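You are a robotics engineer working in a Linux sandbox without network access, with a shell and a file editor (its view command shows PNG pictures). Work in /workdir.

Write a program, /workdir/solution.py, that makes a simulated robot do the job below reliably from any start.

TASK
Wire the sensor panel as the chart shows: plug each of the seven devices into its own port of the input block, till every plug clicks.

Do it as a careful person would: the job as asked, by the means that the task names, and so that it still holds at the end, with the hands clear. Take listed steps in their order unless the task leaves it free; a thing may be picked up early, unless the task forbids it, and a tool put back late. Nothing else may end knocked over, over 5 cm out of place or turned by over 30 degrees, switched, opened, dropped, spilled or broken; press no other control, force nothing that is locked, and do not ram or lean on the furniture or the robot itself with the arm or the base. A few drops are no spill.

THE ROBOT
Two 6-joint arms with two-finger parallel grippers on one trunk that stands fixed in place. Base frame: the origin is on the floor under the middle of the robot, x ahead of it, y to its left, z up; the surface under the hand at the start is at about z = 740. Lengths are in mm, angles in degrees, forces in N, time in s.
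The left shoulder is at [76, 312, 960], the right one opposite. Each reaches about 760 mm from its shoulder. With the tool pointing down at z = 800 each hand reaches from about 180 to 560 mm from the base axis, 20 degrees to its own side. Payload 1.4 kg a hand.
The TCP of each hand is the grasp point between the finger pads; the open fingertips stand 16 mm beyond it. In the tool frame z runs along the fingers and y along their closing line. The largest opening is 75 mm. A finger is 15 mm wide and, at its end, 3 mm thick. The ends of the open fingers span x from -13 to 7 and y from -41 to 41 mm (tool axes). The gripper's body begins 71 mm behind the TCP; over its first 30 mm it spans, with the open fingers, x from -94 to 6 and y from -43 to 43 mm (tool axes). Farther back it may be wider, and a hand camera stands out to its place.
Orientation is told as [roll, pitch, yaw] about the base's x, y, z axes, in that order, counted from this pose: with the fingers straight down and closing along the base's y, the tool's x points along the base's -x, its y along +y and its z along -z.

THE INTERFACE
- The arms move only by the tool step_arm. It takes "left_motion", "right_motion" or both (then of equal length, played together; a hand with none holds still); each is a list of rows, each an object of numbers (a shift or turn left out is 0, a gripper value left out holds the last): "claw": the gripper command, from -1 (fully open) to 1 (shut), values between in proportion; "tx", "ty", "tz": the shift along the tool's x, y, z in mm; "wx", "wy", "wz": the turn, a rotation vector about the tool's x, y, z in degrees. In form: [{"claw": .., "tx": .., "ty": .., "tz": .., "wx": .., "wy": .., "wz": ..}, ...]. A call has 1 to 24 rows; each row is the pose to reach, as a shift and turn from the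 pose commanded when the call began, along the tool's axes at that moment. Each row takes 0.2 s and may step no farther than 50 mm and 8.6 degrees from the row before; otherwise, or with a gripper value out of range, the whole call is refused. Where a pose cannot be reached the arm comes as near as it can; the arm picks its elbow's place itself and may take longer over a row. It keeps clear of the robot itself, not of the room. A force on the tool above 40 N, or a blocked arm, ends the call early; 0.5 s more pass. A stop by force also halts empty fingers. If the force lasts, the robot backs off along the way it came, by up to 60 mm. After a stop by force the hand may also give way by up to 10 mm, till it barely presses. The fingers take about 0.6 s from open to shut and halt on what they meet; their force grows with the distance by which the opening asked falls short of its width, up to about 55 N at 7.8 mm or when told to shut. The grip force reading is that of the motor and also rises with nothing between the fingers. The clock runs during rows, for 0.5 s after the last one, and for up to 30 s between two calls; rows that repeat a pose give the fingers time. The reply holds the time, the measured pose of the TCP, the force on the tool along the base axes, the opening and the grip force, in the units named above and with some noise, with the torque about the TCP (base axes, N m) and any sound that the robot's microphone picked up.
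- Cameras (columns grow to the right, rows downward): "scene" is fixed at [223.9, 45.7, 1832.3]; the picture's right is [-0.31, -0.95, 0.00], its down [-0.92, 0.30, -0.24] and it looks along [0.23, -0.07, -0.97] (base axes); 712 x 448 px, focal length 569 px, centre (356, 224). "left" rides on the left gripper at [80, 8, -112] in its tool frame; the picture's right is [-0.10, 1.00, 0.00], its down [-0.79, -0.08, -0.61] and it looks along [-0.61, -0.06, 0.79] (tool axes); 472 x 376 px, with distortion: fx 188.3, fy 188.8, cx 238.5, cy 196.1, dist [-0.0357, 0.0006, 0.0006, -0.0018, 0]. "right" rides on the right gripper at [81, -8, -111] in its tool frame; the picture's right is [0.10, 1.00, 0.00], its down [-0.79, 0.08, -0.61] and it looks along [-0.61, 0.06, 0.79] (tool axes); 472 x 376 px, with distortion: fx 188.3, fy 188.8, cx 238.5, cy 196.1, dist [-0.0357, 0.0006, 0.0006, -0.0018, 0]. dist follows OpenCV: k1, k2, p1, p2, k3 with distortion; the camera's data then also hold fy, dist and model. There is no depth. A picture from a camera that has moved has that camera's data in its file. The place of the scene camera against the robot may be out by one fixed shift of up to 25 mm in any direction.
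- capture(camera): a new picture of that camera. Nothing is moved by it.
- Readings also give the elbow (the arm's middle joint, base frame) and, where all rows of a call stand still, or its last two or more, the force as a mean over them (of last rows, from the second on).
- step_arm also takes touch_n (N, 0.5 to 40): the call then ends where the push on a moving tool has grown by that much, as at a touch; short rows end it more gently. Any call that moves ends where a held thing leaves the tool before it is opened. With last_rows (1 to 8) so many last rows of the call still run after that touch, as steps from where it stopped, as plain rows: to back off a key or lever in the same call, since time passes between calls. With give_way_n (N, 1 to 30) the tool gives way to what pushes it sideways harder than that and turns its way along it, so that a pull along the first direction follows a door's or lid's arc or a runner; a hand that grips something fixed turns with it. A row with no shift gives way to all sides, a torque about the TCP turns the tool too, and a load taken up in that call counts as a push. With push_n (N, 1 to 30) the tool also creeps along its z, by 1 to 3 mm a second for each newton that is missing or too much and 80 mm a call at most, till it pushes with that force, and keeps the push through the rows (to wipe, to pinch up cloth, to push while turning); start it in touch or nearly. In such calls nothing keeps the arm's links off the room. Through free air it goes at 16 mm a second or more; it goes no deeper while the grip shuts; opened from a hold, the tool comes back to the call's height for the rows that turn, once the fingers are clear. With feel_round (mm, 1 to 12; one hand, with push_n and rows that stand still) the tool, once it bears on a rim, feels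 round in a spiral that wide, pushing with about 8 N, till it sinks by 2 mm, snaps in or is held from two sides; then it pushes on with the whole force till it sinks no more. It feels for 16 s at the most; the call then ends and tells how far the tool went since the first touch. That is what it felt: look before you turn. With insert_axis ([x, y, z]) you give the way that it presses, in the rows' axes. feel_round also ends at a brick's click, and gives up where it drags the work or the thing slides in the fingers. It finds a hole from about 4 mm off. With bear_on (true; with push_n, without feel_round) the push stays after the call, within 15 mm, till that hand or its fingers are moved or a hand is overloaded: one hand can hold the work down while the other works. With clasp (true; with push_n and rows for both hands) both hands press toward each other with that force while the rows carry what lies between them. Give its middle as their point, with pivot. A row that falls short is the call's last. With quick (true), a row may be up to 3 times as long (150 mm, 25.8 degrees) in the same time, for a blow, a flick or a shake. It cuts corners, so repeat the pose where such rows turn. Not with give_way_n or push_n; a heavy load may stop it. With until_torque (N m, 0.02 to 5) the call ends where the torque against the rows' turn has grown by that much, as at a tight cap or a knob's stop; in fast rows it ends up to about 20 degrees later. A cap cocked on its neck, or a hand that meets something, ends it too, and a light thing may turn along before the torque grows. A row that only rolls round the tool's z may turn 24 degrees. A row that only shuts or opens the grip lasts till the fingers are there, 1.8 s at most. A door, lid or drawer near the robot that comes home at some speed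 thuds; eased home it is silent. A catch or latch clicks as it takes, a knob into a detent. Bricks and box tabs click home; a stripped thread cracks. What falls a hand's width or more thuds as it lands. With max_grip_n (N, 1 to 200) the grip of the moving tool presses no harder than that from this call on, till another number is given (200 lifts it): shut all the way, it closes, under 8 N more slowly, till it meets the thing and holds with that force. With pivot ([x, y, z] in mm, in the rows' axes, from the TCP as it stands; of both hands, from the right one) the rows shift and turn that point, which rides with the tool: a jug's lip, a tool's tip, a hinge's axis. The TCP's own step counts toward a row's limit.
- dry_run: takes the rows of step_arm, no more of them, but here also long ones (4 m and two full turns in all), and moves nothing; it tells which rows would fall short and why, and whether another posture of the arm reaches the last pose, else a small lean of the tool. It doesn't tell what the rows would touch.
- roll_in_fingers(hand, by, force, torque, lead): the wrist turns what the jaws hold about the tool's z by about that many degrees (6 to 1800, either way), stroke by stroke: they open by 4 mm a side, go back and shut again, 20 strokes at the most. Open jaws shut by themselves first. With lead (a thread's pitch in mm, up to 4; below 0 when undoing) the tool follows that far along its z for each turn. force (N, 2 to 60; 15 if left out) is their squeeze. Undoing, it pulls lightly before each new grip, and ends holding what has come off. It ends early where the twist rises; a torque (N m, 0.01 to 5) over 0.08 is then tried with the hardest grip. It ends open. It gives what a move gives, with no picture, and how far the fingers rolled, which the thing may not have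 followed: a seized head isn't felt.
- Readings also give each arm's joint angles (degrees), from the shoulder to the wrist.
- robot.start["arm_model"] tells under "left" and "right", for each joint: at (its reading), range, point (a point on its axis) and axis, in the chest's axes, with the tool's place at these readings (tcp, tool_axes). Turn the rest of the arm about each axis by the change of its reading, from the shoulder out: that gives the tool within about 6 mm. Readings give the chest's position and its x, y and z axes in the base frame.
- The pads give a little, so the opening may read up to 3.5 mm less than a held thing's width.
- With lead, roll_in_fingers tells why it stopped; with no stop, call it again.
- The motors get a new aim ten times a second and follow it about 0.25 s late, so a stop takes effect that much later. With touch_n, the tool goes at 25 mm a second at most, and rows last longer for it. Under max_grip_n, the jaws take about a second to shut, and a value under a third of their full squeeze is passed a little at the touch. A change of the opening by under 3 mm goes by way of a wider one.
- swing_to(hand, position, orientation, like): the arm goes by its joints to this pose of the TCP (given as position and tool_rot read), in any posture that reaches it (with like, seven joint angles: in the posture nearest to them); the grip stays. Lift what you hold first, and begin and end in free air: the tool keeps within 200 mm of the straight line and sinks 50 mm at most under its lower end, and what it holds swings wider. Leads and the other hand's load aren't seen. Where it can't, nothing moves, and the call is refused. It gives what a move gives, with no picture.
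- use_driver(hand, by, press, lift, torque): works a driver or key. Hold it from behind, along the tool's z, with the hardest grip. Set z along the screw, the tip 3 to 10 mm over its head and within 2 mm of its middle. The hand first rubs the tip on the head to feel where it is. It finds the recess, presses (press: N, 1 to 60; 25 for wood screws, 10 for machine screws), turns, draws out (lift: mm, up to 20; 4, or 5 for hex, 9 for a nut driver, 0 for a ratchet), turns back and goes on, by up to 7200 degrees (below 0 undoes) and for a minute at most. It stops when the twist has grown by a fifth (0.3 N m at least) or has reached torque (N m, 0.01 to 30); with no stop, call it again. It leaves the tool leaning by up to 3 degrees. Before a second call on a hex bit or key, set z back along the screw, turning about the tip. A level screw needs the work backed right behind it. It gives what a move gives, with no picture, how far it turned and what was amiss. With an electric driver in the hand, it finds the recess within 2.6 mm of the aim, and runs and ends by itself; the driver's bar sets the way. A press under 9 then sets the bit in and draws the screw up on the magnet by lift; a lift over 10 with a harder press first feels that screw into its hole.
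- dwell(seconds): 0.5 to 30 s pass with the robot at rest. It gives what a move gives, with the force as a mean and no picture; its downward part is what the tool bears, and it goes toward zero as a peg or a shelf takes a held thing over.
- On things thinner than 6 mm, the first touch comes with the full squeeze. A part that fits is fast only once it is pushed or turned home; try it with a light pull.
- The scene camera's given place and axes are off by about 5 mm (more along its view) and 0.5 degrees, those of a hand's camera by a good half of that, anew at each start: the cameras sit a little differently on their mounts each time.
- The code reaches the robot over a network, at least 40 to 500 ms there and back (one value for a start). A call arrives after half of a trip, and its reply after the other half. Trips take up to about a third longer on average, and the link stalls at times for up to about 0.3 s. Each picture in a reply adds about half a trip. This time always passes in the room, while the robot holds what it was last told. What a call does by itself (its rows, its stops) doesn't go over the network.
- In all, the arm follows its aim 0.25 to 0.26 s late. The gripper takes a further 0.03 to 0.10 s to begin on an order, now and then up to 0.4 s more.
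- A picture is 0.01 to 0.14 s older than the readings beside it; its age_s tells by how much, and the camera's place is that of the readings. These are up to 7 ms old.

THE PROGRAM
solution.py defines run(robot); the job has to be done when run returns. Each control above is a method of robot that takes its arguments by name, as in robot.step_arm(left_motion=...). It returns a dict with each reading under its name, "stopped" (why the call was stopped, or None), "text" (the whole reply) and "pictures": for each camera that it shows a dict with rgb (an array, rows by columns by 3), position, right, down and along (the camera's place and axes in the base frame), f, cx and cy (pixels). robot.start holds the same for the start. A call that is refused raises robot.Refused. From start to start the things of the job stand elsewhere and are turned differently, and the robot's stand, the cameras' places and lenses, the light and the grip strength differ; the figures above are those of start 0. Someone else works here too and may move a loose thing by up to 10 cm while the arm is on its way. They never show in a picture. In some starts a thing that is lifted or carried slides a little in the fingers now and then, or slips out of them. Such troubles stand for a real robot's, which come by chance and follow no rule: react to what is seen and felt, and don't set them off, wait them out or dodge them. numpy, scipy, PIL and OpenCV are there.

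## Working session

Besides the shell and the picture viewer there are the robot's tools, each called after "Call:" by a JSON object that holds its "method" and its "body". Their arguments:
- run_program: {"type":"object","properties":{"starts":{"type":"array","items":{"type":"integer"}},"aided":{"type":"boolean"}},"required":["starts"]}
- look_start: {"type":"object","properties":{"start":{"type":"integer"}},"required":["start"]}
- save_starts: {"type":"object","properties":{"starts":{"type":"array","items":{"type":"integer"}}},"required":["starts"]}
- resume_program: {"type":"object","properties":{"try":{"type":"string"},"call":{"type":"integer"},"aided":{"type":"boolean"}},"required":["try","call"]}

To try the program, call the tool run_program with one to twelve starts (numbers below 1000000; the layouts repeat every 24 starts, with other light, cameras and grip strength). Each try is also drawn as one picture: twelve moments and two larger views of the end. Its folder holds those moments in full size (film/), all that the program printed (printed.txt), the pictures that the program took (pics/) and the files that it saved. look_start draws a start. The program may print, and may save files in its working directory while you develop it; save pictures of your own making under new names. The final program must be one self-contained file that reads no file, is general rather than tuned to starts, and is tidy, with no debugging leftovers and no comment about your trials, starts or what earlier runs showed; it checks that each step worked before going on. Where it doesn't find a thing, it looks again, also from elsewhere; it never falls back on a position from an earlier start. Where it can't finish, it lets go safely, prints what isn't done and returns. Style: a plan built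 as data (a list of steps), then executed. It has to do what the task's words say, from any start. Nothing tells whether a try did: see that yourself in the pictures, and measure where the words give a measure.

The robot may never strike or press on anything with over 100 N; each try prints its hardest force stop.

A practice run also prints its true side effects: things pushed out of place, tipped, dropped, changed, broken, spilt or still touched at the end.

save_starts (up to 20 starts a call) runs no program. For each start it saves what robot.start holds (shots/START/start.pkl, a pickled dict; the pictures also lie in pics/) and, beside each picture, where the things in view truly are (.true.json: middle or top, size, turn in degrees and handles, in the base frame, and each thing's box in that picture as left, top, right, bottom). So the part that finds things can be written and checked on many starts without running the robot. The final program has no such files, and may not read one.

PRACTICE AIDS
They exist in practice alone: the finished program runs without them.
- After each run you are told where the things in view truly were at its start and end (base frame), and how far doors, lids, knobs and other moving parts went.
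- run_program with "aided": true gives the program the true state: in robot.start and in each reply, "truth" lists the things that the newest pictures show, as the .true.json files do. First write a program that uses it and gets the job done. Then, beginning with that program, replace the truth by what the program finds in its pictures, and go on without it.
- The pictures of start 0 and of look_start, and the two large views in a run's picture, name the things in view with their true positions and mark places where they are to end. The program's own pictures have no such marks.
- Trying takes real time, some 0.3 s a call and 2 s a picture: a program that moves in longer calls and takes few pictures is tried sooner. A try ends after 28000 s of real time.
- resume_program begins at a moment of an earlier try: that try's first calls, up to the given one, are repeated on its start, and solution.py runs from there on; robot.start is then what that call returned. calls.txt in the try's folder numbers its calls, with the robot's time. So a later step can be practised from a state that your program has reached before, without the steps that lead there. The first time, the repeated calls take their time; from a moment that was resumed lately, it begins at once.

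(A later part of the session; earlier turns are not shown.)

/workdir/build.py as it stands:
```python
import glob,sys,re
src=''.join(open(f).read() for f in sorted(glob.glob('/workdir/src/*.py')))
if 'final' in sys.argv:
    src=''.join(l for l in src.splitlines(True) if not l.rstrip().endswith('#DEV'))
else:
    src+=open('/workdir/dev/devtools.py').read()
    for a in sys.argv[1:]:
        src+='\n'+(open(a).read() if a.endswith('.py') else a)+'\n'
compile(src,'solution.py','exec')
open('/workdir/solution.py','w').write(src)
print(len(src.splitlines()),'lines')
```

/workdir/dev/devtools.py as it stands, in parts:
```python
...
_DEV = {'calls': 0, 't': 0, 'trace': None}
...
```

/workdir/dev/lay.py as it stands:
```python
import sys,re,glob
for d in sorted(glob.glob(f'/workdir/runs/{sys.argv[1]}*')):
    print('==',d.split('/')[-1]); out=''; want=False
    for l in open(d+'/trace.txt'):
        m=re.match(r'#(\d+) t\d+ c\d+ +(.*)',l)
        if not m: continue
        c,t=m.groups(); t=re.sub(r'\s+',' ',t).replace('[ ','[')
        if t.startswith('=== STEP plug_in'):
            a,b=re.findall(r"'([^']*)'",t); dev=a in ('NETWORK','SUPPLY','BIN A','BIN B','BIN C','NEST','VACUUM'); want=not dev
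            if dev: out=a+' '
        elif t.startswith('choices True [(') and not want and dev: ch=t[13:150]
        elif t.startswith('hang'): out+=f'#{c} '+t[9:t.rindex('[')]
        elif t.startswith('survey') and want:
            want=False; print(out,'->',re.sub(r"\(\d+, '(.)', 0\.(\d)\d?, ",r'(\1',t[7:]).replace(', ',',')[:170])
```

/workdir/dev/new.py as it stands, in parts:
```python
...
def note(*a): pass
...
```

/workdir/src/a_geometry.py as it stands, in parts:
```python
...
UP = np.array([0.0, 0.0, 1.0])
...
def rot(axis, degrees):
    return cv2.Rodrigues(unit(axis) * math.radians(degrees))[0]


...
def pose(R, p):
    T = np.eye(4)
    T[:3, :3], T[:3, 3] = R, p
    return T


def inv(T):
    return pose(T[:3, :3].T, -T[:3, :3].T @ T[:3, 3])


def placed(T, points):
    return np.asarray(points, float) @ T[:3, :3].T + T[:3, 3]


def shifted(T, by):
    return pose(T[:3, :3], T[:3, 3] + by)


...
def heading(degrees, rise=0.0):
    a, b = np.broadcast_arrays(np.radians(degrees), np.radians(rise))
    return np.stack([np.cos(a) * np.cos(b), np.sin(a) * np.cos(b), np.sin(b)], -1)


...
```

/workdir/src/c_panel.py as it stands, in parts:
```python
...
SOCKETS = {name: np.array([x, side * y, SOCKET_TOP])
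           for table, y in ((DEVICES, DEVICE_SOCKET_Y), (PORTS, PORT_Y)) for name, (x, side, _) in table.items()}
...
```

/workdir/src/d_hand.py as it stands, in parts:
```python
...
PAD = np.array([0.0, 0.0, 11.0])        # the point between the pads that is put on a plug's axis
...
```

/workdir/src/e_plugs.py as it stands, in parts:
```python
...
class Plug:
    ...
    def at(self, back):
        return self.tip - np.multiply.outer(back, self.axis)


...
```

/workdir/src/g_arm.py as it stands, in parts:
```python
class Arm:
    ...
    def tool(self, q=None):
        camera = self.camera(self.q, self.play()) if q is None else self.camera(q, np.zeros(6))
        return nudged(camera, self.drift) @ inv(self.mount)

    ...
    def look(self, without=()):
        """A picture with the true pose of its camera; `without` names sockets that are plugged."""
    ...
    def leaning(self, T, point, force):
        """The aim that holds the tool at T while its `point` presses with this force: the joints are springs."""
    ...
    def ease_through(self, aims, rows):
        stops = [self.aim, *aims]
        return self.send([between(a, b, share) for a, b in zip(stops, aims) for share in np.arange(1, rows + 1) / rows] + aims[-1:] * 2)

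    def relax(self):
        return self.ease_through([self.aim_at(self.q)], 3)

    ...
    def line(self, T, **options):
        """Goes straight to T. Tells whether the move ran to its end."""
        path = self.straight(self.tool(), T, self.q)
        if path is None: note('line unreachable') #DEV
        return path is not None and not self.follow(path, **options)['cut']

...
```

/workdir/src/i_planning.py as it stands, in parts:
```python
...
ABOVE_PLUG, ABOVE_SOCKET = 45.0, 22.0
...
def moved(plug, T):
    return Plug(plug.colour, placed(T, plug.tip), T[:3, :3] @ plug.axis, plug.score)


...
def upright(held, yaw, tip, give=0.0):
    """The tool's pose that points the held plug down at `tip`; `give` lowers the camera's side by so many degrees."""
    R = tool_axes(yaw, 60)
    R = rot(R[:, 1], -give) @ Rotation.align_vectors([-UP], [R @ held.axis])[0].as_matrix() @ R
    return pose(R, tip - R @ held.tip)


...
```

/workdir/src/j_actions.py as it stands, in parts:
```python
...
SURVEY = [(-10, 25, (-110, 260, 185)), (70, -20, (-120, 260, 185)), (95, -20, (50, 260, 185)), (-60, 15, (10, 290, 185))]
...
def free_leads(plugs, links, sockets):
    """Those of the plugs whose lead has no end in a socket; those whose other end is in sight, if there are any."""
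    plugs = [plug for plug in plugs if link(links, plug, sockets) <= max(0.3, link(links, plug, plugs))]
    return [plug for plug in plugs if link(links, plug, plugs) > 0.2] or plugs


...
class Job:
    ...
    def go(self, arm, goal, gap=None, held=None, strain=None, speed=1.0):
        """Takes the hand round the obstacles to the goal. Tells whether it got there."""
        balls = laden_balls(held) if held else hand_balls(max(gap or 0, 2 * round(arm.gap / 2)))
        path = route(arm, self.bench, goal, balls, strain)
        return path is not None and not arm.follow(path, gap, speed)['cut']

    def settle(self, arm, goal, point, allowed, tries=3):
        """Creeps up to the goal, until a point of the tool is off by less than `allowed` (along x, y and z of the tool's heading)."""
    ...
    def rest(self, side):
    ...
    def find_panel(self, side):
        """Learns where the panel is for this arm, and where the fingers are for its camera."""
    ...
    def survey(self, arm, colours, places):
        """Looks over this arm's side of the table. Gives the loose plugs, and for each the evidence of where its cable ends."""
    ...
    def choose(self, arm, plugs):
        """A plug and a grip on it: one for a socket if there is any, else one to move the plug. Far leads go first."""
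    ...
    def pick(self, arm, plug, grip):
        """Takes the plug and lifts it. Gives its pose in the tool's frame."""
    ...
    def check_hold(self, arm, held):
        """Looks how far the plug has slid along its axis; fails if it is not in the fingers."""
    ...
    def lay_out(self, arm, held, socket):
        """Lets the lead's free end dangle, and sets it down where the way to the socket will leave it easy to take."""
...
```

```bash
cd /workdir; cat dev/x3.py | head -60; cat runs/019_start5/printed.txt | tail -5; grep -E "^#(9[0-9]|1[0-9][0-9]|20[0-9]) " runs/019_start5/trace.txt | grep -vE "follow|look left|settle|TRUTH" | cut -c1-260 | head -70
```

```text
def leads_now(arm):
    out = []
    for t in _DEV['last']['truth']:
        if t['name'].endswith('plug'):
            out.append((placed(arm.base, t['centre']).round(), int(t['yaw']), int(t['tilt'])))
    return out

def _run(robot):
    job = Job(robot)
    for side in ('left', 'right'): job.rest(side)
    job.find_panel('left')
    arm, bench = job.arms['left'], job.bench
    plugs, links = job.survey(arm, ['yellow'], SURVEY)
    plug = max(plugs, key=lambda p: p.at(30)[0])
    robot.capture(camera='scene')
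    now = leads_now(arm)
    i = int(np.argmin([np.linalg.norm(p[0] - plug.at(27)) for p in now]))
    def report(name):
        r = robot.capture(camera='scene')
        cv2.imwrite(f"x_{_DEV['calls']:03d}.png", np.asarray(r['pictures']['scene']['rgb'])[:, :, ::-1])
        now = leads_now(arm)
        note('X', name, 'A', *now[i], 'mate', *now[i ^ 1], 'dist', np.linalg.norm(now[i][0] - now[i ^ 1][0]).round())
    report('start')
    grip = best_grip(arm, bench, plug)
    held = job.pick(arm, plug, grip)
    report('picked')
    arm.line(shifted(arm.tool(), [0, 110, -10]), speed=0.5); report('out')
    for k in range(3):
        arm.line(shifted(arm.tool(), [0, 10, 100]), speed=0.5); report('up')
    mouth = SOCKETS['BIN B']
    A = upright(held, -10, np.array([-24, 400, 290.]))
    arm.line(A, speed=0.5); report('turned')
    B = upright(held, -10, mouth + 30 * UP)
    A = shifted(A, -70 * UP)
    arm.line(A, speed=0.4); report('down')
    for s in (0.25, 0.5, 0.75, 1):
        arm.line(between(A, B, s), speed=0.4); report(f'lay {s}')
    bench.loose[1] = []; bench.cables[1] = []; bench.arrange()
    job.insert(arm, held, 'BIN B', lambda T: 0)
    report('plugged')
    job.rest('left')
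    report('rest')
Not done: plug_in NET NETWORK
Not done: plug_in 5 BIN C
#91 t144 c27 pulled, rise 1.2
#94 t149 c27 === STEP plug_in ['NET', 'NETWORK']
#100 t158 c29 route cost 4.1 length 0.9
#105 t172 c37 survey [(0, 'g', 0.44, 172, 119, 14, -71, -17), (1, 'y', 0.77, -47, 255, 8, -91, 0), (2, 'y', 0.81, -164, 122, 8, -98, 0), (3, 'y', 0.73, -3, 218, 8, -79, 0), (4, 'y', 0.7, 38, 226, 8, -79, 0), (5, 'y', 0.8, -123, 116, 8, -99, 0), (6, 'y', 0.74, 
#105 t172 c37 ties [(([172., 119.,  14.]), 0.87)]
#105 t172 c38 choices True []
#105 t172 c39 choices False [(([172., 119.]), ([65., 18.,  0., 24., 68.]), 7.5)]
#105 t172 c39 chosen [65. 18.  0. 24. 68.]
#105 t172 c39 route cost 6.1 length 5.4
#108 t188 c40 refit [ 2.4 -1.8 -2.2] -10 -10 0.33 0.15
#110 t190 c40 refit [ 0.7 -5.3 -1.6] -4 -17 0.16 0.18
#112 t192 c40 at grip, tool off [ 0.5 -1.6 -2.1]
#112 t192 c40 held back 65.7 deep 3.8 side -0.4 lean 43
#114 t195 c40 SETBACK NET the cable is not in the fingers
#122 t209 c43 route cost 4.1 length 0.8
#127 t222 c51 survey [(0, 'g', 0.51, 181, 72, 8, -74, 0), (1, 'y', 0.77, -47, 255, 8, -91, 0), (2, 'y', 0.81, -164, 122, 8, -99, 0), (3, 'y', 0.73, -3, 219, 8, -79, 0), (4, 'y', 0.71, 38, 226, 8, -79, 0), (5, 'y', 0.8, -123, 116, 8, -99, 0), (6, 'y', 0.73, -89
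#127 t222 c51 ties [(([181.,  72.,   8.]), 0.87)]
#127 t222 c52 choices True []
#127 t222 c52 choices False [(([181.,  72.]), ([65., 18.,  0., 24., 68.]), 10.6)]
#127 t222 c52 chosen [65. 18.  0. 24. 68.]
#127 t222 c53 route cost 6.2 length 5.7
#130 t239 c54 refit [ 0.27 -0.36  0.  ] 2 0 0.65 0.67
#132 t242 c54 refit [ 1.4 -4.6  0. ] 1 0 0.7 0.72
#134 t243 c54 at grip, tool off [ 0.5 -3.3  0.9]
#134 t243 c54 held back 64.5 deep -2.1 side 0.3 lean 72
#136 t246 c54 SETBACK NET the plug lies awkwardly
#142 t258 c58 route cost 4.1 length 0.8
#149 t276 c66 survey [(0, 'g', 0.5, 174, 69, 9, -77, -2), (1, 'y', 0.77, -47, 255, 8, -91, 0), (2, 'y', 0.72, -3, 219, 8, -79, 0), (3, 'y', 0.71, 38, 226, 8, -80, 0), (4, 'y', 0.79, -123, 116, 8, -99, 0), (5, 'y', 0.73, -89, 255, 8, -91, 0), (6, 'y', 0.79, -16
#149 t276 c66 ties [(([174.,  69.,   9.]), 0.89)]
#149 t276 c67 choices True []
#149 t276 c68 choices False [(([174.,  69.]), ([65., 18.,  0., 24., 89.]), 10.1)]
#149 t276 c68 chosen [65. 18.  0. 24. 89.]
#149 t276 c69 route cost 5.9 length 5.4
#151 t291 c69 refit [ 0.13 -0.36  0.05] 0 -3 0.66 0.7
#153 t292 c70 refit [ 0.  -2.8 -0.1] 4 -3 0.72 0.73
#155 t294 c70 at grip, tool off [ 1.2 -0.7 -0.3]
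#155 t294 c70 held back 88.0 deep 2.9 side 1.0 lean 55
#157 t297 c70 SETBACK NET the plug lies awkwardly
#165 t312 c73 route cost 4.1 length 0.8
#170 t325 c81 survey [(0, 'g', 0.5, 172, 71, 8, -78, 0), (1, 'y', 0.77, -47, 255, 8, -90, 0), (2, 'y', 0.8, -164, 122, 8, -99, 0), (3, 'y', 0.72, -3, 218, 8, -79, 0), (4, 'y', 0.71, 38, 226, 8, -79, 0), (5, 'y', 0.8, -123, 116, 8, -99, 0), (6, 'y', 0.73, -89, 
#170 t325 c81 ties [(([172.,  71.,   8.]), 0.1)]
#170 t325 c82 choices True []
#170 t325 c83 choices False [(([172.,  71.]), ([65., 18.,  0., 24., 68.]), 10.3)]
#170 t325 c83 chosen [65. 18.  0. 24. 68.]
#170 t325 c84 route cost 5.8 length 5.5
#173 t343 c85 refit [-11.4   3.3   5.4] 6 -11 0.44 0.59
#175 t345 c85 refit [ 9.9 -4.8 -1.5] 1 -11 0.61 0.7
#177 t346 c85 at grip, tool off [-0.3 -2.3  0.7]
#177 t346 c85 held back 65.8 deep -1.0 side -0.2 lean 65
#179 t350 c85 SETBACK NET the plug lies awkwardly
#185 t361 c88 route cost 4.1 length 0.8
#192 t378 c96 survey [(0, 'g', 0.41, 166, 67, 8, -80, 0), (1, 'y', 0.55, -47, 255, 8, -91, 0), (2, 'y', 0.62, -165, 122, 8, -99, 0), (3, 'y', 0.56, -3, 218, 8, -79, 0), (4, 'y', 0.62, -123, 116, 8, -99, 0), (5, 'y', 0.53, -90, 255, 8, -92, 0), (6, 'y', 0.54, 3
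#192 t378 c96 ties [(([166.,  67.,   8.]), 0.05)]
#192 t378 c98 choices True []
#192 t378 c99 choices False [(([166.,  67.]), ([65., 18.,  0., 24., 68.]), 7.7)]
#192 t378 c99 chosen [65. 18.  0. 24. 68.]
#192 t378 c100 route cost 6.0 length 5.5
#194 t394 c101 refit [-0.04 -0.7   0.  ] 1 0 0.62 0.69
#196 t396 c101 refit [ 0.5 -3.7  0. ] 2 0 0.7 0.71
#200 t400 c101 at grip, tool off [ 2.1 -0.6  0.7]
#200 t400 c101 held back 67.0 deep -0.2 side 2.2 lean 65
#202 t403 c101 SETBACK NET the plug lies awkwardly
#204 t406 c102 === STEP plug_in ['SUPPLY', '24 V']
#208 t415 c102 look right share 0.77 surprise [-2.1  0.8 -0.8  0.1  0.1 -0.1]
```

```bash
cd /workdir; cat > dev/x4.py <<'E'
def _run(robot):
    seed = int(abs(robot.start['left_position'][0] * 10 + robot.start['right_position'][1] * 10))
    random = np.random.default_rng(seed)
    job = Job(robot)
    for side in ('left', 'right'): job.rest(side)
    job.find_panel('left')
    arm, bench = job.arms['left'], job.bench
    plugs, links = job.survey(arm, ['yellow'], SURVEY)
    plug, grip, ok = job.choose(arm, free_leads(plugs, links, []))
    held = job.pick(arm, plug, grip)
    socket, yaw = 'BIN B', -25
    mouth = SOCKETS[socket]
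    job.lay_out(arm, held, socket)
    job.go(arm, upright(held, yaw, mouth + ABOVE_SOCKET * UP), held=held, speed=0.6)

    def tip():
        return rot(UP, -yaw) @ (placed(arm.tool(), held.tip) - mouth)

    def true_tilt():
        robot_ = arm.robot
        robot_.capture(camera='left')
        near = placed(inv(arm.base), moved(held, arm.tool()).at(26.5))
        t = min([t for t in _DEV['last']['truth'] if t['name'].endswith('plug')], key=lambda t: np.linalg.norm(near - t['centre']))
        return t['tilt'], t['centre'][2] - 740

    trials = [(-8, 15), (-14, 15), (-8, 200), (12, 15), (-14, 25), (-20, 15), (-12, 200), (20, 15)]
    for k in random.permutation(len(trials)):
        theta, force = trials[k]
        arm.line(upright(held, yaw, mouth + 25 * UP, -20), speed=0.5)
        arm.look()
        mine = math.degrees(math.acos(-moved(held, arm.tool()).axis[2]))
        tilt, _ = true_tilt()
        back = (held.tip - PAD) @ held.axis
        lean = math.degrees(math.atan2(held.axis[0], held.axis[2])) + tilt - mine
        axis = np.array([math.sin(math.radians(lean)), 0, math.cos(math.radians(lean))])
        held = Plug(held.colour, PAD + back * axis, axis)
        held = job.check_hold(arm, held)
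        note('X trial', theta, force, 'lean', round(lean), 'back', round(back))
        if lean + theta > 68: theta = 68 - lean
        goal = upright(held, yaw, mouth - 2.5 * heading(yaw), theta)
        arm.line(shifted(goal, 6 * UP), speed=0.3)
        job.look(arm)
        job.settle(arm, shifted(goal, 6 * UP), held.tip, [1.8, 1.0, 4])
        arm.clicked = False
        arm.line(shifted(goal, -12 * UP), speed=0.08, free=False)
        job.look(arm)
        note('X lowered', round(theta), tip(), true_tilt())
        if force < 200:
            r = arm.grip(0, max_grip_n=force)
            note('X grip', r['left_grasp_force'], arm.gap)
        start = placed(arm.tool(), held.tip)
        home = pose(goal[:3, :3], start + (back - 5) * UP - goal[:3, :3] @ PAD)
        for push in (10, 18, 27):
            r = arm.ease_through([arm.leaning(home, PAD, -push * UP)], 6)
            job.look(arm)
            note('X pushed', push, arm.clicked, 'pad', rot(UP, -yaw) @ (placed(arm.tool(), PAD) - mouth), true_tilt(), 'F', r['left_ft_force'], r['left_grasp_force'], arm.gap)
            if arm.clicked: break
        arm.relax()
        arm.grip(0, max_grip_n=200)
        job.look(arm)
        here = arm.tool()
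        for pull in (8, 16, 24, 32):
            r = arm.ease_through([arm.leaning(here, PAD, pull * UP)], 5)
            rise = arm.tool()[2, 3] - here[2, 3]
            if rise > 10: break
        note('X pulled', pull, round(rise), arm.gap, r['text'][-100:] if 'sound' in r['text'] else '')
        arm.relax()
        if rise <= 10 or arm.gap < 10: return
E
python3 build.py dev/x4.py
```

```text
1704 lines
```

Call:
{"method": "run_program", "body": {"starts": [6,8,7], "aided": true}}

```text
start 6: the program ran to its end; ended at 130 s after 90 calls; force stops 0; side effects: sp plug bin a a is still touched; picture: runs/020_start6/film.png
truly, at the start (base frame, mm): green lead middle [565.0, 366.0, 743.0]; green plug middle [614.0, 283.0, 748.0], turned 20.0 degrees; green plug middle [574.0, 270.0, 748.0], turned 20.0 degrees; yellow lead middle [492.0, 335.0, 743.0]; yellow plug middle [511.0, 240.0, 748.0], turned 1.0 degrees; yellow plug middle [469.0, 241.0, 748.0], turned 1.0 degrees; yellow lead middle [403.0, 326.0, 743.0]; yellow plug middle [428.0, 233.0, 748.0], turned 5.0 degrees; yellow plug middle [386.0, 231.0, 748.0], turned 5.0 degrees; yellow lead middle [301.0, 280.0, 743.0]; yellow plug middle [335.0, 190.0, 748.0], turned 11.0 degrees; yellow plug middle [294.0, 184.0, 748.0], turned 11.0 degrees; black lead middle [602.0, -372.0, 743.0]; black plug middle [645.0, -285.0, 748.0], turned -12.0 degrees; black plug middle [604.0, -275.0, 748.0], turned -12.0 degrees; yellow lead middle [484.0, -330.0, 743.0]
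truly, at the end (base frame, mm): green lead middle [560.0, 352.0, 743.0]; green plug middle [614.0, 283.0, 748.0], turned 19.0 degrees; green plug middle [582.0, 250.0, 748.0], turned 23.0 degrees; yellow lead middle [527.0, 113.0, 804.0]; yellow plug middle [452.0, 113.0, 794.0], turned -171.0 degrees; yellow plug middle [517.0, 219.0, 753.0], turned 66.0 degrees; yellow plug middle [428.0, 233.0, 748.0], turned 5.0 degrees; yellow plug middle [386.0, 231.0, 748.0], turned 5.0 degrees; yellow lead middle [301.0, 280.0, 743.0]; yellow plug middle [335.0, 190.0, 748.0], turned 11.0 degrees; yellow plug middle [294.0, 184.0, 748.0], turned 11.0 degrees; black lead middle [602.0, -372.0, 743.0]; black plug middle [645.0, -285.0, 748.0], turned -12.0 degrees; black plug middle [604.0, -275.0, 748.0], turned -12.0 degrees; yellow lead middle [484.0, -330.0, 743.0]; yellow plug middle [511.0, -237.0, 748.0], turned -2.0 degrees

start 8: the program ran to its end; ended at 239 s after 174 calls; force stops 0; side effects: sp plug bin a a is still touched; picture: runs/020_start8/film.png
truly, at the start (base frame, mm): green lead middle [623.0, 395.0, 743.0]; green plug middle [638.0, 300.0, 748.0], turned -1.0 degrees; green plug middle [596.0, 303.0, 748.0], turned -1.0 degrees; yellow lead middle [545.0, 370.0, 743.0]; yellow plug middle [541.0, 274.0, 748.0], turned -13.0 degrees; yellow plug middle [500.0, 284.0, 748.0], turned -13.0 degrees; yellow lead middle [306.0, 270.0, 743.0]; yellow plug middle [353.0, 185.0, 748.0], turned 18.0 degrees; yellow plug middle [313.0, 173.0, 748.0], turned 18.0 degrees; yellow lead middle [292.0, 384.0, 743.0]; yellow plug middle [348.0, 304.0, 748.0], turned 24.0 degrees; yellow plug middle [309.0, 289.0, 748.0], turned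 21.0 degrees; black lead middle [689.0, -315.0, 743.0]; black plug middle [668.0, -221.0, 748.0], turned 27.0 degrees; black plug middle [630.0, -238.0, 748.0], turned 27.0 degrees; yellow lead middle [491.0, -307.0, 743.0]
truly, at the end (base frame, mm): green lead middle [623.0, 395.0, 743.0]; green plug middle [638.0, 300.0, 748.0], turned -1.0 degrees; green plug middle [596.0, 303.0, 748.0], turned -1.0 degrees; yellow lead middle [520.0, 165.0, 802.0]; yellow plug middle [453.0, 162.0, 797.0], turned -172.0 degrees; yellow plug middle [466.0, 248.0, 755.0], turned 103.0 degrees; yellow lead middle [306.0, 270.0, 743.0]; yellow plug middle [353.0, 185.0, 748.0], turned 18.0 degrees; yellow plug middle [313.0, 173.0, 748.0], turned 18.0 degrees; yellow lead middle [292.0, 384.0, 743.0]; yellow plug middle [348.0, 304.0, 748.0], turned 24.0 degrees; yellow plug middle [309.0, 289.0, 748.0], turned 21.0 degrees; black lead middle [689.0, -315.0, 743.0]; black plug middle [668.0, -221.0, 748.0], turned 27.0 degrees; black plug middle [630.0, -238.0, 748.0], turned 27.0 degrees; yellow lead middle [491.0, -307.0, 743.0]

start 7: the program ran to its end; ended at 320 s after 248 calls; force stops 0; side effects: sp plug bin a a is still touched; picture: runs/020_start7/film.png
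truly, at the start (base frame, mm): green lead middle [586.0, 391.0, 743.0]; green plug middle [627.0, 304.0, 748.0], turned 17.0 degrees; green plug middle [587.0, 293.0, 748.0], turned 13.0 degrees; yellow lead middle [518.0, 362.0, 743.0]; yellow plug middle [539.0, 267.0, 748.0], turned 3.0 degrees; yellow plug middle [497.0, 268.0, 748.0], turned 1.0 degrees; yellow lead middle [416.0, 406.0, 743.0]; yellow plug middle [433.0, 311.0, 748.0], turned 0.0 degrees; yellow plug middle [391.0, 313.0, 748.0], turned 0.0 degrees; yellow lead middle [293.0, 322.0, 743.0]; yellow plug middle [323.0, 230.0, 748.0], turned 7.0 degrees; yellow plug middle [281.0, 226.0, 748.0], turned 7.0 degrees; black lead middle [559.0, -253.0, 743.0]; black plug middle [628.0, -185.0, 748.0], turned -31.0 degrees; black plug middle [592.0, -163.0, 748.0], turned -31.0 degrees; yellow lead middle [491.0, -334.0, 743.0]
truly, at the end (base frame, mm): green lead middle [586.0, 391.0, 743.0]; green plug middle [627.0, 304.0, 748.0], turned 17.0 degrees; green plug middle [587.0, 293.0, 748.0], turned 13.0 degrees; yellow lead middle [531.0, 166.0, 842.0]; yellow plug middle [488.0, 151.0, 872.0], turned -172.0 degrees; yellow plug middle [493.0, 261.0, 753.0], turned 68.0 degrees; yellow plug middle [433.0, 311.0, 748.0], turned 0.0 degrees; yellow plug middle [391.0, 313.0, 748.0], turned 0.0 degrees; yellow lead middle [293.0, 322.0, 743.0]; yellow plug middle [322.0, 230.0, 748.0], turned 7.0 degrees; yellow plug middle [281.0, 226.0, 748.0], turned 7.0 degrees; black lead middle [559.0, -253.0, 743.0]; black plug middle [628.0, -185.0, 748.0], turned -31.0 degrees; black plug middle [592.0, -163.0, 748.0], turned -31.0 degrees; yellow lead middle [491.0, -334.0, 743.0]; yellow lead middle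 [321.0, -302.0, 743.0]
```

```bash
cd /workdir; for r in 020_start6 020_start8 020_start7; do echo == $r; grep -E " X |call" runs/$r/trace.txt | grep -v swing_to | cut -c1-200; done
```

```text
== 020_start6
#41 t72 c17 X trial -8 15 lean 59 back 34
#46 t78 c17 X lowered -8 [ 0.  -0.4 -3.5] (7, 59.0)
#47 t80 c17   call step_arm left F [-1.3, 1.0, 7.6] gap 14.8 {'max_grip_n': 15} []
#47 t80 c17 X grip 17.8 14.8
#50 t82 c17 X pushed 10 False pad [ 5.9 -0.4 28.6] (10, 58.0) F [-0.4, 0.4, 9.8] 17.8 14.8
#53 t84 c18 X pushed 18 False pad [ 6.3 -1.4 24.8] (13, 57.0) F [-0.7, 1.5, 14.5] 17.9 14.8
#56 t87 c18 X pushed 27 False pad [ 6.2 -1.7 22. ] (15, 57.0) F [-0.8, 0.8, 17.3] 18.3 14.8
#58 t90 c18   call step_arm left F [-3.0, 2.2, 2.3] gap 14.2 {'max_grip_n': 200} []
#61 t94 c18 X pulled 16 57 14.2 
#66 t98 c18 X trial 12 15 lean 70 back 33
#72 t108 c19 X lowered -2 [ 1.1 -0.  -4.7] (1, 58.0)
#73 t110 c19   call step_arm left F [-6.0, 2.6, 7.6] gap 15.0 {'max_grip_n': 15} []
#73 t110 c19 X grip 17.9 15.0
#76 t112 c19 X pushed 10 False pad [ 1.8  0.4 26.8] (2, 57.0) F [-0.7, -1.1, 10.0] 18.5 15.0
#79 t114 c19 X pushed 18 False pad [ 1.4  0.4 25.5] (1, 56.0) F [0.1, 0.4, 12.5] 17.7 15.0
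#82 t117 c19 X pushed 27 False pad [-3.1 -0.4 17.5] (0, 54.0) F [2.8, -2.1, 16.3] 17.4 15.0
#84 t120 c19   call step_arm left F [2.3, -0.1, -1.7] gap 14.2 {'max_grip_n': 200} []
#89 t128 c19 X pulled 32 3 14.2 
== 020_start8
#43 t80 c18 X trial 20 15 lean 62 back 34
#51 t92 c18 X lowered 6 [ 0.2  1.  -5.4] (7, 58.0)
#52 t94 c18   call step_arm left F [-6.3, 1.7, 9.2] gap 14.3 {'max_grip_n': 15} []
#52 t94 c18 X grip 18.5 14.3
#55 t96 c19 X pushed 10 False pad [-2.4  0.5 27.9] (5, 57.0) F [-4.3, 0.4, 11.5] 18.1 14.3
#58 t99 c19 X pushed 18 False pad [-3.4 -1.  24.6] (5, 56.0) F [-1.9, -1.0, 13.7] 18.3 14.3
#61 t101 c19 X pushed 27 False pad [-6.9 -3.4 20.4] (5, 56.0) F [0.2, -0.7, 13.6] 18.4 14.3
#63 t105 c19   call step_arm left F [0.1, 0.1, 4.1] gap 14.4 {'max_grip_n': 200} []
#68 t113 c19 X pulled 32 84 14.4 
#73 t120 c20 X trial -12 200 lean 67 back 34
#78 t126 c20 X lowered -12 [ 2.8  0.7 -0.4] (11, 62.0)
#81 t129 c20 X pushed 10 False pad [ 7.4 -0.2 30.6] (11, 60.0) F [2.3, -2.1, 5.7] 53.1 14.4
#84 t132 c20 X pushed 18 False pad [ 5.5 -1.9 26.5] (10, 58.0) F [2.6, -2.2, 9.7] 53.0 14.4
#87 t134 c21 X pushed 27 False pad [ 1.2 -3.6 21.4] (10, 57.0) F [0.8, -2.1, 15.3] 52.4 14.4
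#89 t138 c21   call step_arm left F [-1.0, 0.6, 3.2] gap 14.0 {'max_grip_n': 200} []
#93 t144 c21 X pulled 24 81 14.0 
#98 t148 c21 X trial -14 25 lean 68 back 33
#103 t154 c21 X lowered -14 [3.8 0.5 0.2] (13, 62.0)
#104 t156 c21   call step_arm left F [-5.6, 0.3, 10.0] gap 14.4 {'max_grip_n': 25} []
#104 t156 c22 X grip 27.6 14.4
#107 t158 c22 X pushed 10 False pad [11.1 -0.2 31.8] (14, 62.0) F [-1.2, 1.1, 7.4] 27.7 14.4
#110 t161 c22 X pushed 18 False pad [ 7.6 -1.6 26.5] (14, 59.0) F [0.9, -0.7, 10.2] 28.3 14.4
#113 t163 c22 X pushed 27 False pad [ 5.5 -2.4 23.1] (14, 58.0) F [0.8, -0.6, 15.4] 28.1 14.4
#115 t167 c22   call step_arm left F [-0.9, 0.0, 3.0] gap 14.1 {'max_grip_n': 200} []
#118 t171 c22 X pulled 16 53 14.2 
#123 t175 c23 X trial -14 15 lean 72 back 33
#130 t184 c23 X lowered -14 [ 0.5  0.7 -2.9] (12, 59.0)
#131 t185 c23   call step_arm left F [-3.8, 1.3, 7.9] gap 14.5 {'max_grip_n': 15} []
#131 t185 c23 X grip 18.5 14.5
#134 t188 c23 X pushed 10 False pad [ 9.   0.2 28.9] (14, 59.0) F [2.2, -4.1, 5.8] 18.7 14.5
#137 t190 c24 X pushed 18 False pad [ 3.2 -2.4 29.5] (13, 59.0) F [3.1, -2.4, 9.8] 18.2 14.5
#140 t193 c24 X pushed 27 False pad [ 6.6 -2.9 22.9] (14, 57.0) F [-4.1, -1.6, 16.1] 18.5 14.5
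#142 t196 c24   call step_arm left F [0.1, 0.2, 4.6] gap 14.2 {'max_grip_n': 200} []
#146 t203 c24 X pulled 24 79 14.2 
#151 t207 c25 X trial -8 15 lean 76 back 33
#156 t215 c25 X lowered -8 [ 2.7  1.  -2.6] (9, 59.0)
#157 t217 c25   call step_arm left F [-6.5, 0.4, 6.9] gap 14.8 {'max_grip_n': 15} []
#157 t217 c25 X grip 17.9 14.8
#160 t219 c25 X pushed 10 False pad [ 7.   0.4 29.3] (9, 59.0) F [1.7, -3.1, 5.1] 18.5 14.8
#163 t222 c26 X pushed 18 False pad [ 3.3 -1.9 25. ] (8, 58.0) F [3.2, -4.1, 9.5] 18.2 14.8
#164 t225 c26   call step_arm left F [1.0, 0.2, 2.2] gap 14.8  ['stopped in row 8 (left hand): the arm was blocked; the commanded pose is now the measured one']
#166 t225 c26 X pushed 27 False pad [ 3.5  0.  26.4] (3, 56.0) F [1.0, 0.2, 2.2] 18.7 14.8
#168 t229 c26   call step_arm left F [-0.1, 1.2, -1.6] gap 14.4 {'max_grip_n': 200} []
#173 t237 c26 X pulled 32 4 14.4 
== 020_start7
#39 t76 c20 X trial -20 15 lean 60 back 35
#44 t80 c20 X lowered -20 [-0.2 -0.3 -2.3] (19, 59.0)
#45 t82 c20   call step_arm left F [-2.2, 1.0, 7.6] gap 14.8 {'max_grip_n': 15} []
#45 t82 c20 X grip 17.3 14.8
#48 t85 c20 X pushed 10 False pad [15.5 -0.5 27.3] (27, 57.0) F [3.3, -1.8, 6.8] 17.2 14.8
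#51 t87 c20 X pushed 18 False pad [15.6 -0.5 27.2] (27, 57.0) F [1.2, 0.0, 12.4] 16.7 14.8
#54 t90 c21 X pushed 27 False pad [15.3 -2.2 19.3] (35, 56.0) F [2.1, -1.4, 15.9] 17.2 14.8
#56 t93 c21   call step_arm left F [2.1, 0.6, 2.7] gap 14.4 {'max_grip_n': 200} []
#58 t96 c21 X pulled 8 15 14.4 
#63 t99 c21 X trial -8 200 lean 81 back 34
#70 t111 c22 X lowered -13 [5.  2.  0.4] (11, 60.0)
#73 t114 c22 X pushed 10 False pad [10.9  0.  32.6] (11, 60.0) F [5.8, -4.6, -5.0] 49.8 14.4
#76 t116 c22 X pushed 18 False pad [ 7.4 -0.9 29.5] (10, 60.0) F [8.1, -3.4, 1.8] 49.6 14.4
#77 t120 c22   call step_arm left F [1.4, 0.2, 1.7] gap 14.4  ['stopped in row 8 (left hand): the arm was blocked; the commanded pose is now the measured one']
#79 t120 c22 X pushed 27 False pad [ 8.8 -0.2 30.5] (6, 58.0) F [1.4, 0.2, 1.7] 49.5 14.4
#81 t123 c22   call step_arm left F [2.8, 1.4, -1.0] gap 14.4 {'max_grip_n': 200} []
#84 t128 c22 X pulled 16 41 14.4 
#90 t133 c23 X trial -12 200 lean 77 back 33
#96 t140 c23 X lowered -12 [7.9 1.1 1.4] (9, 63.0)
#99 t143 c24 X pushed 10 False pad [11.7  1.8 32.6] (9, 62.0) F [3.0, -1.8, -0.5] 49.6 14.4
#102 t146 c24 X pushed 18 False pad [ 8.9  2.  33.7] (9, 63.0) F [3.6, -0.6, 8.9] 50.2 14.4
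#105 t148 c24 X pushed 27 False pad [ 8.9 -2.9 28.4] (8, 63.0) F [1.4, -0.5, 13.5] 50.1 14.4
#107 t152 c24   call step_arm left F [1.5, 1.0, -0.6] gap 14.4 {'max_grip_n': 200} []
#109 t154 c24 X pulled 8 16 14.4 
#114 t158 c25 X trial -14 15 lean 76 back 32
#120 t165 c25 X lowered -14 [ 1.9  0.7 -1.8] (15, 59.0)
#121 t167 c25   call step_arm left F [-3.9, 0.6, 8.1] gap 14.6 {'max_grip_n': 15} []
#121 t167 c25 X grip 17.3 14.6
#124 t169 c25 X pushed 10 False pad [10.3  0.3 29.1] (16, 59.0) F [4.9, -3.5, 4.2] 16.9 14.6
#127 t172 c26 X pushed 18 False pad [ 7.3 -2.  26.8] (14, 59.0) F [3.8, -1.7, 7.8] 17.1 14.6
#128 t175 c26   call step_arm left F [-0.1, 1.4, 2.1] gap 14.6  ['stopped in row 8 (left hand): the arm was blocked; the commanded pose is now the measured one']
#130 t175 c26 X pushed 27 False pad [ 6.7 -0.1 27.6] (11, 58.0) F [-0.1, 1.4, 2.1] 17.6 14.6
#132 t179 c26   call step_arm left F [1.7, 1.0, 1.5] gap 14.6 {'max_grip_n': 200} []
#136 t185 c26 X pulled 24 71 14.6 
#142 t190 c26 X trial -8 15 lean 76 back 32
#148 t199 c27 X lowered -8 [ 4.3  0.9 -0. ] (10, 62.0)
#149 t201 c27   call step_arm left F [-5.1, 1.7, 7.9] gap 14.7 {'max_grip_n': 15} []
#149 t201 c27 X grip 18.0 14.7
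#152 t203 c27 X pushed 10 False pad [ 8.1 -0.8 30.8] (13, 60.0) F [2.0, -1.1, 2.9] 17.5 14.7
#155 t206 c27 X pushed 18 False pad [ 4.3 -1.6 26. ] (10, 59.0) F [5.2, -0.1, 7.1] 17.2 14.7
#158 t209 c27 X pushed 27 False pad [ 1.2 -2.8 22. ] (8, 58.0) F [5.4, -3.8, 19.6] 17.8 14.7
#160 t212 c27   call step_arm left F [-2.2, 1.0, 2.3] gap 14.1 {'max_grip_n': 200} []
#164 t218 c28 X pulled 24 67 14.1 
#169 t224 c28 X trial -14 25 lean 71 back 32
#174 t229 c29 X lowered -14 [ 1.5  0.3 -2.5] (14, 59.0)
#175 t231 c29   call step_arm left F [-6.2, 1.2, 8.9] gap 14.6 {'max_grip_n': 25} []
#175 t231 c29 X grip 25.5 14.6
#178 t233 c29 X pushed 10 False pad [ 8.6  0.1 27.9] (15, 59.0) F [3.3, -1.7, 4.9] 26.0 14.6
#181 t236 c29 X pushed 18 False pad [ 8.2 -1.7 28.1] (14, 59.0) F [1.7, -1.6, 11.4] 26.4 14.6
#184 t239 c29 X pushed 27 False pad [ 3.7 -2.5 21.5] (13, 58.0) F [0.5, -0.7, 16.1] 26.6 14.6
#186 t242 c29   call step_arm left F [1.3, -0.7, -0.3] gap 14.2 {'max_grip_n': 200} []
#189 t247 c30 X pulled 16 46 14.2 
#194 t251 c30 X trial 12 15 lean 74 back 32
#202 t263 c31 X lowered -6 [ 1.2  0.7 -2.8] (6, 59.0)
#203 t265 c31   call step_arm left F [-3.9, 0.6, 7.3] gap 15.0 {'max_grip_n': 15} []
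#203 t265 c31 X grip 17.2 15.0
#206 t267 c31 X pushed 10 False pad [ 5.2 -0.3 28.5] (7, 59.0) F [2.5, -4.5, 6.1] 17.4 15.0
#209 t270 c31 X pushed 18 False pad [ 0.3 -1.6 24.5] (4, 58.0) F [3.5, -2.1, 9.4] 17.1 15.0
#212 t272 c31 X pushed 27 False pad [-4.5 -2.9 20.1] (1, 56.0) F [5.1, -4.2, 17.1] 17.4 15.0
#214 t276 c31   call step_arm left F [2.3, 1.0, -1.2] gap 14.3 {'max_grip_n': 200} []
#218 t282 c32 X pulled 24 70 14.3 
#223 t288 c32 X trial 20 15 lean 67 back 32
#231 t299 c33 X lowered 1 [ 0.9 -0.1 -5.2] (2, 57.0)
#232 t301 c33   call step_arm left F [-4.0, 3.5, 8.1] gap 14.9 {'max_grip_n': 15} []
#232 t301 c33 X grip 17.6 14.9
#235 t303 c33 X pushed 10 False pad [ 0.8 -0.6 26.2] (1, 57.0) F [-0.9, 1.3, 6.5] 17.1 14.9
#238 t306 c33 X pushed 18 False pad [-1.7 -1.9 23.7] (2, 57.0) F [2.2, -1.0, 11.0] 17.5 14.9
#241 t308 c34 X pushed 27 False pad [-4.7 -2.3 19.8] (2, 57.0) F [2.2, -3.0, 21.5] 17.2 14.9
#243 t312 c34   call step_arm left F [0.2, 3.3, 6.3] gap 14.3 {'max_grip_n': 200} []
#247 t318 c34 X pulled 24 70 14.3 
```

```bash
cd /workdir; for r in runs/019_start* runs/018_start*; do echo $r $(grep -c "hang for" $r/trace.txt) $(grep -c "WATCH picked" $r/trace.txt) $(grep -c "WATCH hung" $r/trace.txt); done; grep -E "^#4[4-9] " runs/019_start4/trace.txt | cut -c1-200 | grep -v TRUTH; grep -E "^#4[0-6] " runs/019_start5/trace.txt | cut -c1-200 | grep -v TRUTH; python3 dev/lay.py 019 | cut -c1-200
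```

```text
runs/019_start1 6 6 6
runs/019_start4 7 6 4
runs/019_start5 5 5 4
runs/019_start6 5 4 4
runs/019_start7 4 4 4
runs/019_start8 5 4 4
runs/018_start0 11 0 0
runs/018_start1 9 0 0
runs/018_start2 6 0 0
runs/018_start3 6 0 0
#44 t85 c21 look left share 0.71 surprise [ 0.3  -0.11  0.62 -0.09  0.01  0.  ]
#44 t85 c21 hold gap 14.2 slide 1.0 score 0.36 tip [30.   0.  28.1]
#45 t85 c21 WATCH picked [(158, 247, 39, 10, 91), (122, 215, 8, 15, 91), (56, 257, 8, 6, 91), (14, 255, 8, 6, 91), (-41, 222, 8, 1, 91), (-83, 224, 8, 1, 91), (-150, 241, 8, 0, 91), (-192, 242, 8, 0, 
#45 t85 c22 hang for [-77. 232.   8.] 33.0 give 0 [ 53. -39. 125.  45. 125.  27.]
#46 t91 c22   call step_arm left F [3.9, 1.6, 0.8] gap 14.2  ['the left forearm leant on something, up to 51 N', 'hardest press of base, trunk or arm so far: 50 N', 'stopped in row 23 (left hand): the
#46 t91 c22   follow 1 miss [ 5.6 -8.4  2.2 -2.1  1.6 -4.9] way [ 1. -1.  1. -1.  1. -1.] sag [-0.04 -0.31 -0.08 -0.19 -0.23 -0.05] stick [0.9 1.  1.  1.1 1.  1. ] q [ 48. -31. 123.  47. 123.  32.] F 
#46 t91 c23 yaws [(-30, 0.0), (-35, 0.1), (-40, 0.1), (-45, 0.2), (-50, 0.2), (-55, 0.3)]
#47 t93 c24   call swing_to left F [0.4, 0.8, -0.1] gap 14.2 {'hand': 'left'} ['the left forearm leant on something, up to 26 N', 'hardest press of base, trunk or arm so far: 50 N']
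#48 t98 c24   call step_arm left F [-7.5, 3.0, 2.3] gap 14.2  ['the left forearm leant on something, up to 5 N', 'hardest press of base, trunk or arm so far: 50 N']
#48 t98 c24   follow 1 miss [ 0.02 -0.09 -0.02 -0.54  0.31  0.19] way [-1.  1. -1. -1. -1. -1.] sag [-0.04 -0.31 -0.08 -0.19 -0.23 -0.05] stick [0.9 1.  1.  1.1 1.  1. ] q [ 34.  33. 117. -28.  92.   
#49 t98 c24 WATCH hover [(75, 120, 84, -180, 1), (-40, 255, 14, 69, 70), (53, 238, 8, -2, 91), (-83, 213, 8, 0, 91)]
#40 t79 c20   follow 1 miss [ 0.02 -0.    0.82  0.08 -0.03  0.06] way [-0. -1. -1.  1.  0.  1.] sag [ 0.05 -0.23 -0.51  0.   -0.26 -0.08] stick [0.9 1.  1.  1.2 1.1 1.1] q [-10.  65.  59.  48.  61.  9
#41 t79 c20 look left share 0.60 surprise [ 0.06  0.02 -0.1   0.    0.07  0.  ]
#41 t79 c20 hold gap 14.0 slide -0.3 score 0.42 tip [29.9  0.  25. ]
#42 t79 c20 WATCH picked [(166, 253, 8, 1, 91), (136, 279, 41, 17, 92), (50, 213, 8, 13, 91), (9, 206, 8, 13, 91), (-36, 243, 8, 2, 91), (-78, 243, 8, 2, 91), (-113, 106, 8, -6, 91), (-155, 112, 8, -6
#42 t79 c22 yaws [(-65, 0.6), (-55, 0.7), (-70, 0.7), (-60, 0.8), (-75, 0.9), (-80, 1.0)]
#42 t79 c24 route cost 4.0 length 2.9
#45 t98 c24   follow 1 miss [-0.2  0.3 -0.7 -0.4 -1.1 -0.3] way [0. 0. 0. 0. 0. 0.] sag [ 0.05 -0.21 -0.09  0.04 -0.25 -0.05] stick [0.9 1.  0.9 1.2 1.1 1.1] q [  9.  42. 100.  -5.  43. -34.] F [-3.9,
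#46 t98 c24 WATCH hover [(190, 106, 15, -6, 65), (80, 117, 83, 153, 1)]
== 019_start1
NETWORK #103 [-45. 267. 8.] 17.9 give 0 #202 [-57. 257. 8.] 13.1 give 0  -> [(g-43,273,12,139,-9),(y-132,150,8,-74,0),(y-173,138,8,-72,0),(y72,243,8,-61,0),(y-146,230,8,-127,0),(y-108,213,8,-132,0),(y
SUPPLY #284 [-32. -277. 8.] 6.9 give 0  -> [(b-20,-261,8,-133,0)] {(0,'SUPPLY'): 0.86,('SUPPLY',0): 0.76}
BIN B #367 [-56. 307. 8.] 5.6 give 0  -> [(y-173,138,8,-73,0),(y-131,150,8,-74,0),(y-112,207,8,-128,0),(y-10,285,8,116,0),(y-146,229,8,-127,0)] {(1,0): 0.76,(2,4): 0.91,(3,'BIN B'): 0.85,(4,2): 0.92,(
BIN A #460 [-80. 277. 8.] 6.5 give 0  -> [(y-88,292,14,130,-11),(y-124,260,8,-114,0),(y-107,253,8,-116,0)] {}
BIN C #719 [-104. 307. 8.] 4.0 give 0  -> [(y-69,254,12,99,-12)] {}
== 019_start4
NETWORK #45 [-77. 232. 8.] 33.0 give 0  -> [(g-33,255,15,151,-11),(y-88,218,8,-91,0),(y49,250,8,-95,0),(y-197,251,8,-92,0),(y10,267,8,-92,0),(y-155,250,8,-92,0)] {(2,4): 0.8,(3,5): 0.65,(4,2): 0.8,(5,
SUPPLY #306 [40. -307. 8.] 4.0 give 0  -> [(b71,-322,8,-107,0)] {('SUPPLY',0): 0.69}
BIN B #388 [8. 307. 8.] 6.1 give 0  -> [(g-57,256,8,169,0),(g91,118,44,-30,-36),(y22,297,8,101,0),(y-197,251,8,-92,0),(y-93,218,8,-95,0),(y-155,249,8,-92,0)] {(2,'BIN B'): 0.8,(3,5): 0.67,(5,3): 0.63,
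BIN A #494 [-23. 304. 8.] 4.7 give 0  -> [(g76,343,8,111,0),(y0,268,12,107,-10),(y-197,251,8,-92,0),(y-154,250,8,-92,0)] {(2,3): 0.65,(3,2): 0.63}
== 019_start5
NETWORK  -> [(g172,119,14,-71,-17),(y-47,255,8,-91,0),(y-164,122,8,-98,0),(y-3,218,8,-79,0),(y38,226,8,-79,0),(y-123,116,8,-99,0),(y-90,255,8,-92,0)] {(0,'NETWORK'): 0.74,('NETWORK',
SUPPLY #226 [-86. -219. 8.] 12.9 give 0  -> [(b-72,-208,19,-10,-28),(b-41,-197,12,175,-10)] {}
BIN B #425 [-24. 310. 8.] 7.9 give 0  -> [(g168,60,8,-74,0),(y-47,255,8,-91,0),(y-164,122,8,-99,0),(y4,285,8,112,0),(y-123,116,8,-99,0),(y-89,255,8,-92,0)] {(1,5): 0.8,(2,4): 0.91,(3,'BIN B'): 0.79,(4
BIN A #526 [-80. 277. 8.] 5.2 give 0  -> [(g168,60,8,-75,0),(y-123,115,8,-99,0),(y-58,261,12,136,-11),(y-165,122,8,-99,0)] {(1,3): 0.93,(3,1): 0.92}
BIN C #640 [-104. 307. 8.] 4.0 give 0 #728 [-104. 307. 8.] 4.0 give 0  -> [(g168,60,9,-74,-2),(y-4,265,8,55,0),(y91,-36,42,-21,-26)] {(1,'BIN C'): 0.76}
== 019_start6
NETWORK #42 [-77. 232. 8.] 31.0 give 0  -> [(g-73,266,17,148,-15),(y-141,212,8,-81,0),(y-48,222,8,-97,0),(y32,219,8,-91,0),(y-1,218,8,-87,0),(y-183,205,8,-80,0)] {(0,'NETWORK'): 0.62,(1,5): 0.74,(2,3)
SUPPLY #120 [-93. -205. 8.] 22.4 give 0  -> [(b-72,-205,12,-151,-10)] {}
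BIN B #272 [8. 307. 8.] 7.2 give 0  -> [(y-68,244,8,-89,0),(y-49,225,8,-102,0),(y-141,212,8,-82,0),(y31,298,8,110,0),(y-183,205,8,-80,0)] {(0,1): 0.83,(1,0): 0.83,(2,4): 0.71,(3,'BIN B'): 0.75,(4,2): 
BIN A #377 [-23. 304. 8.] 7.9 give 0  -> [(y-48,224,8,-105,0),(y-7,336,8,104,0),(y-70,227,8,-94,0)] {(0,2): 0.83,(2,0): 0.83}
BIN C #459 [-104. 307. 8.] 4.0 give 0  -> [(y-71,293,8,117,0)] {(0,'BIN C'): 0.74}
== 019_start7
NETWORK #42 [-77. 232. 8.] 16.7 give 0  -> [(g-11,213,12,166,-10),(y-84,285,8,-93,0),(y-153,202,8,-86,0),(y-42,283,8,-93,0),(y22,237,8,-92,0),(y-195,197,8,-84,0),(y46,219,8,-100,0)] {(0,'NETWORK'): 0.
SUPPLY #146 [-77. -232. 8.] 9.2 give 0  -> [(b-89,-251,16,-162,-14),(b300,-373,8,-136,14),(b99,-115,38,30,-22)] {}
BIN B #255 [-101. 293. 8.] 5.5 give 0  -> [(y-57,281,8,133,0),(y-153,201,8,-85,0),(y22,237,8,-92,0),(y46,219,8,-101,0),(y-196,197,8,-83,0)] {(0,'BIN B'): 0.87,(1,4): 0.75,(2,3): 0.87,(3,2): 0.86,(4,1)
BIN A #472 [-23. 304. 8.] 4.0 give 0  -> [(y16,268,12,110,-12),(y-195,197,8,-84,0),(y-154,201,8,-85,0),(y45,163,32,-80,-8)] {(0,'BIN A'): 0.85,(1,2): 0.77,(2,1): 0.77,('BIN A',0): 0.82}
== 019_start8
NETWORK #46 [-32. 277. 8.] 8.2 give 0  -> [(g-16,255,10,131,-4),(y58,218,8,-109,0),(y20,235,8,-110,0),(y-169,260,8,-66,0),(y-164,145,8,-74,0),(y-124,156,8,-74,0),(y-130,275,8,-68,0)] {('NETWORK',0): 0
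SUPPLY #226 [-67. -245. 8.] 8.0 give 0  -> [(b-22,-263,10,-146,-5)] {(0,'SUPPLY'): 0.9,('SUPPLY',0): 0.88}
BIN B #497 [-56. 307. 8.] 4.0 give 0  -> [(y-124,156,8,-74,0),(y-22,297,8,117,0),(y-164,144,8,-74,0),(y-169,259,8,-66,0),(y-130,276,8,-67,0)] {(0,2): 0.93,(1,'BIN B'): 0.83,(2,0): 0.93,(3,4): 0.61,(4,
BIN A #570 [-23. 304. 8.] 4.1 give 0  -> [(y-20,321,8,118,0),(y-102,246,8,-97,0),(y-78,249,8,-108,0)] {(0,'BIN A'): 0.82,(1,2): 0.81,(2,1): 0.8,('BIN A',0): 0.71}
BIN C #649 [-104. 307. 8.] 4.0 give 0  -> [(y-101,289,8,131,0)] {}
```

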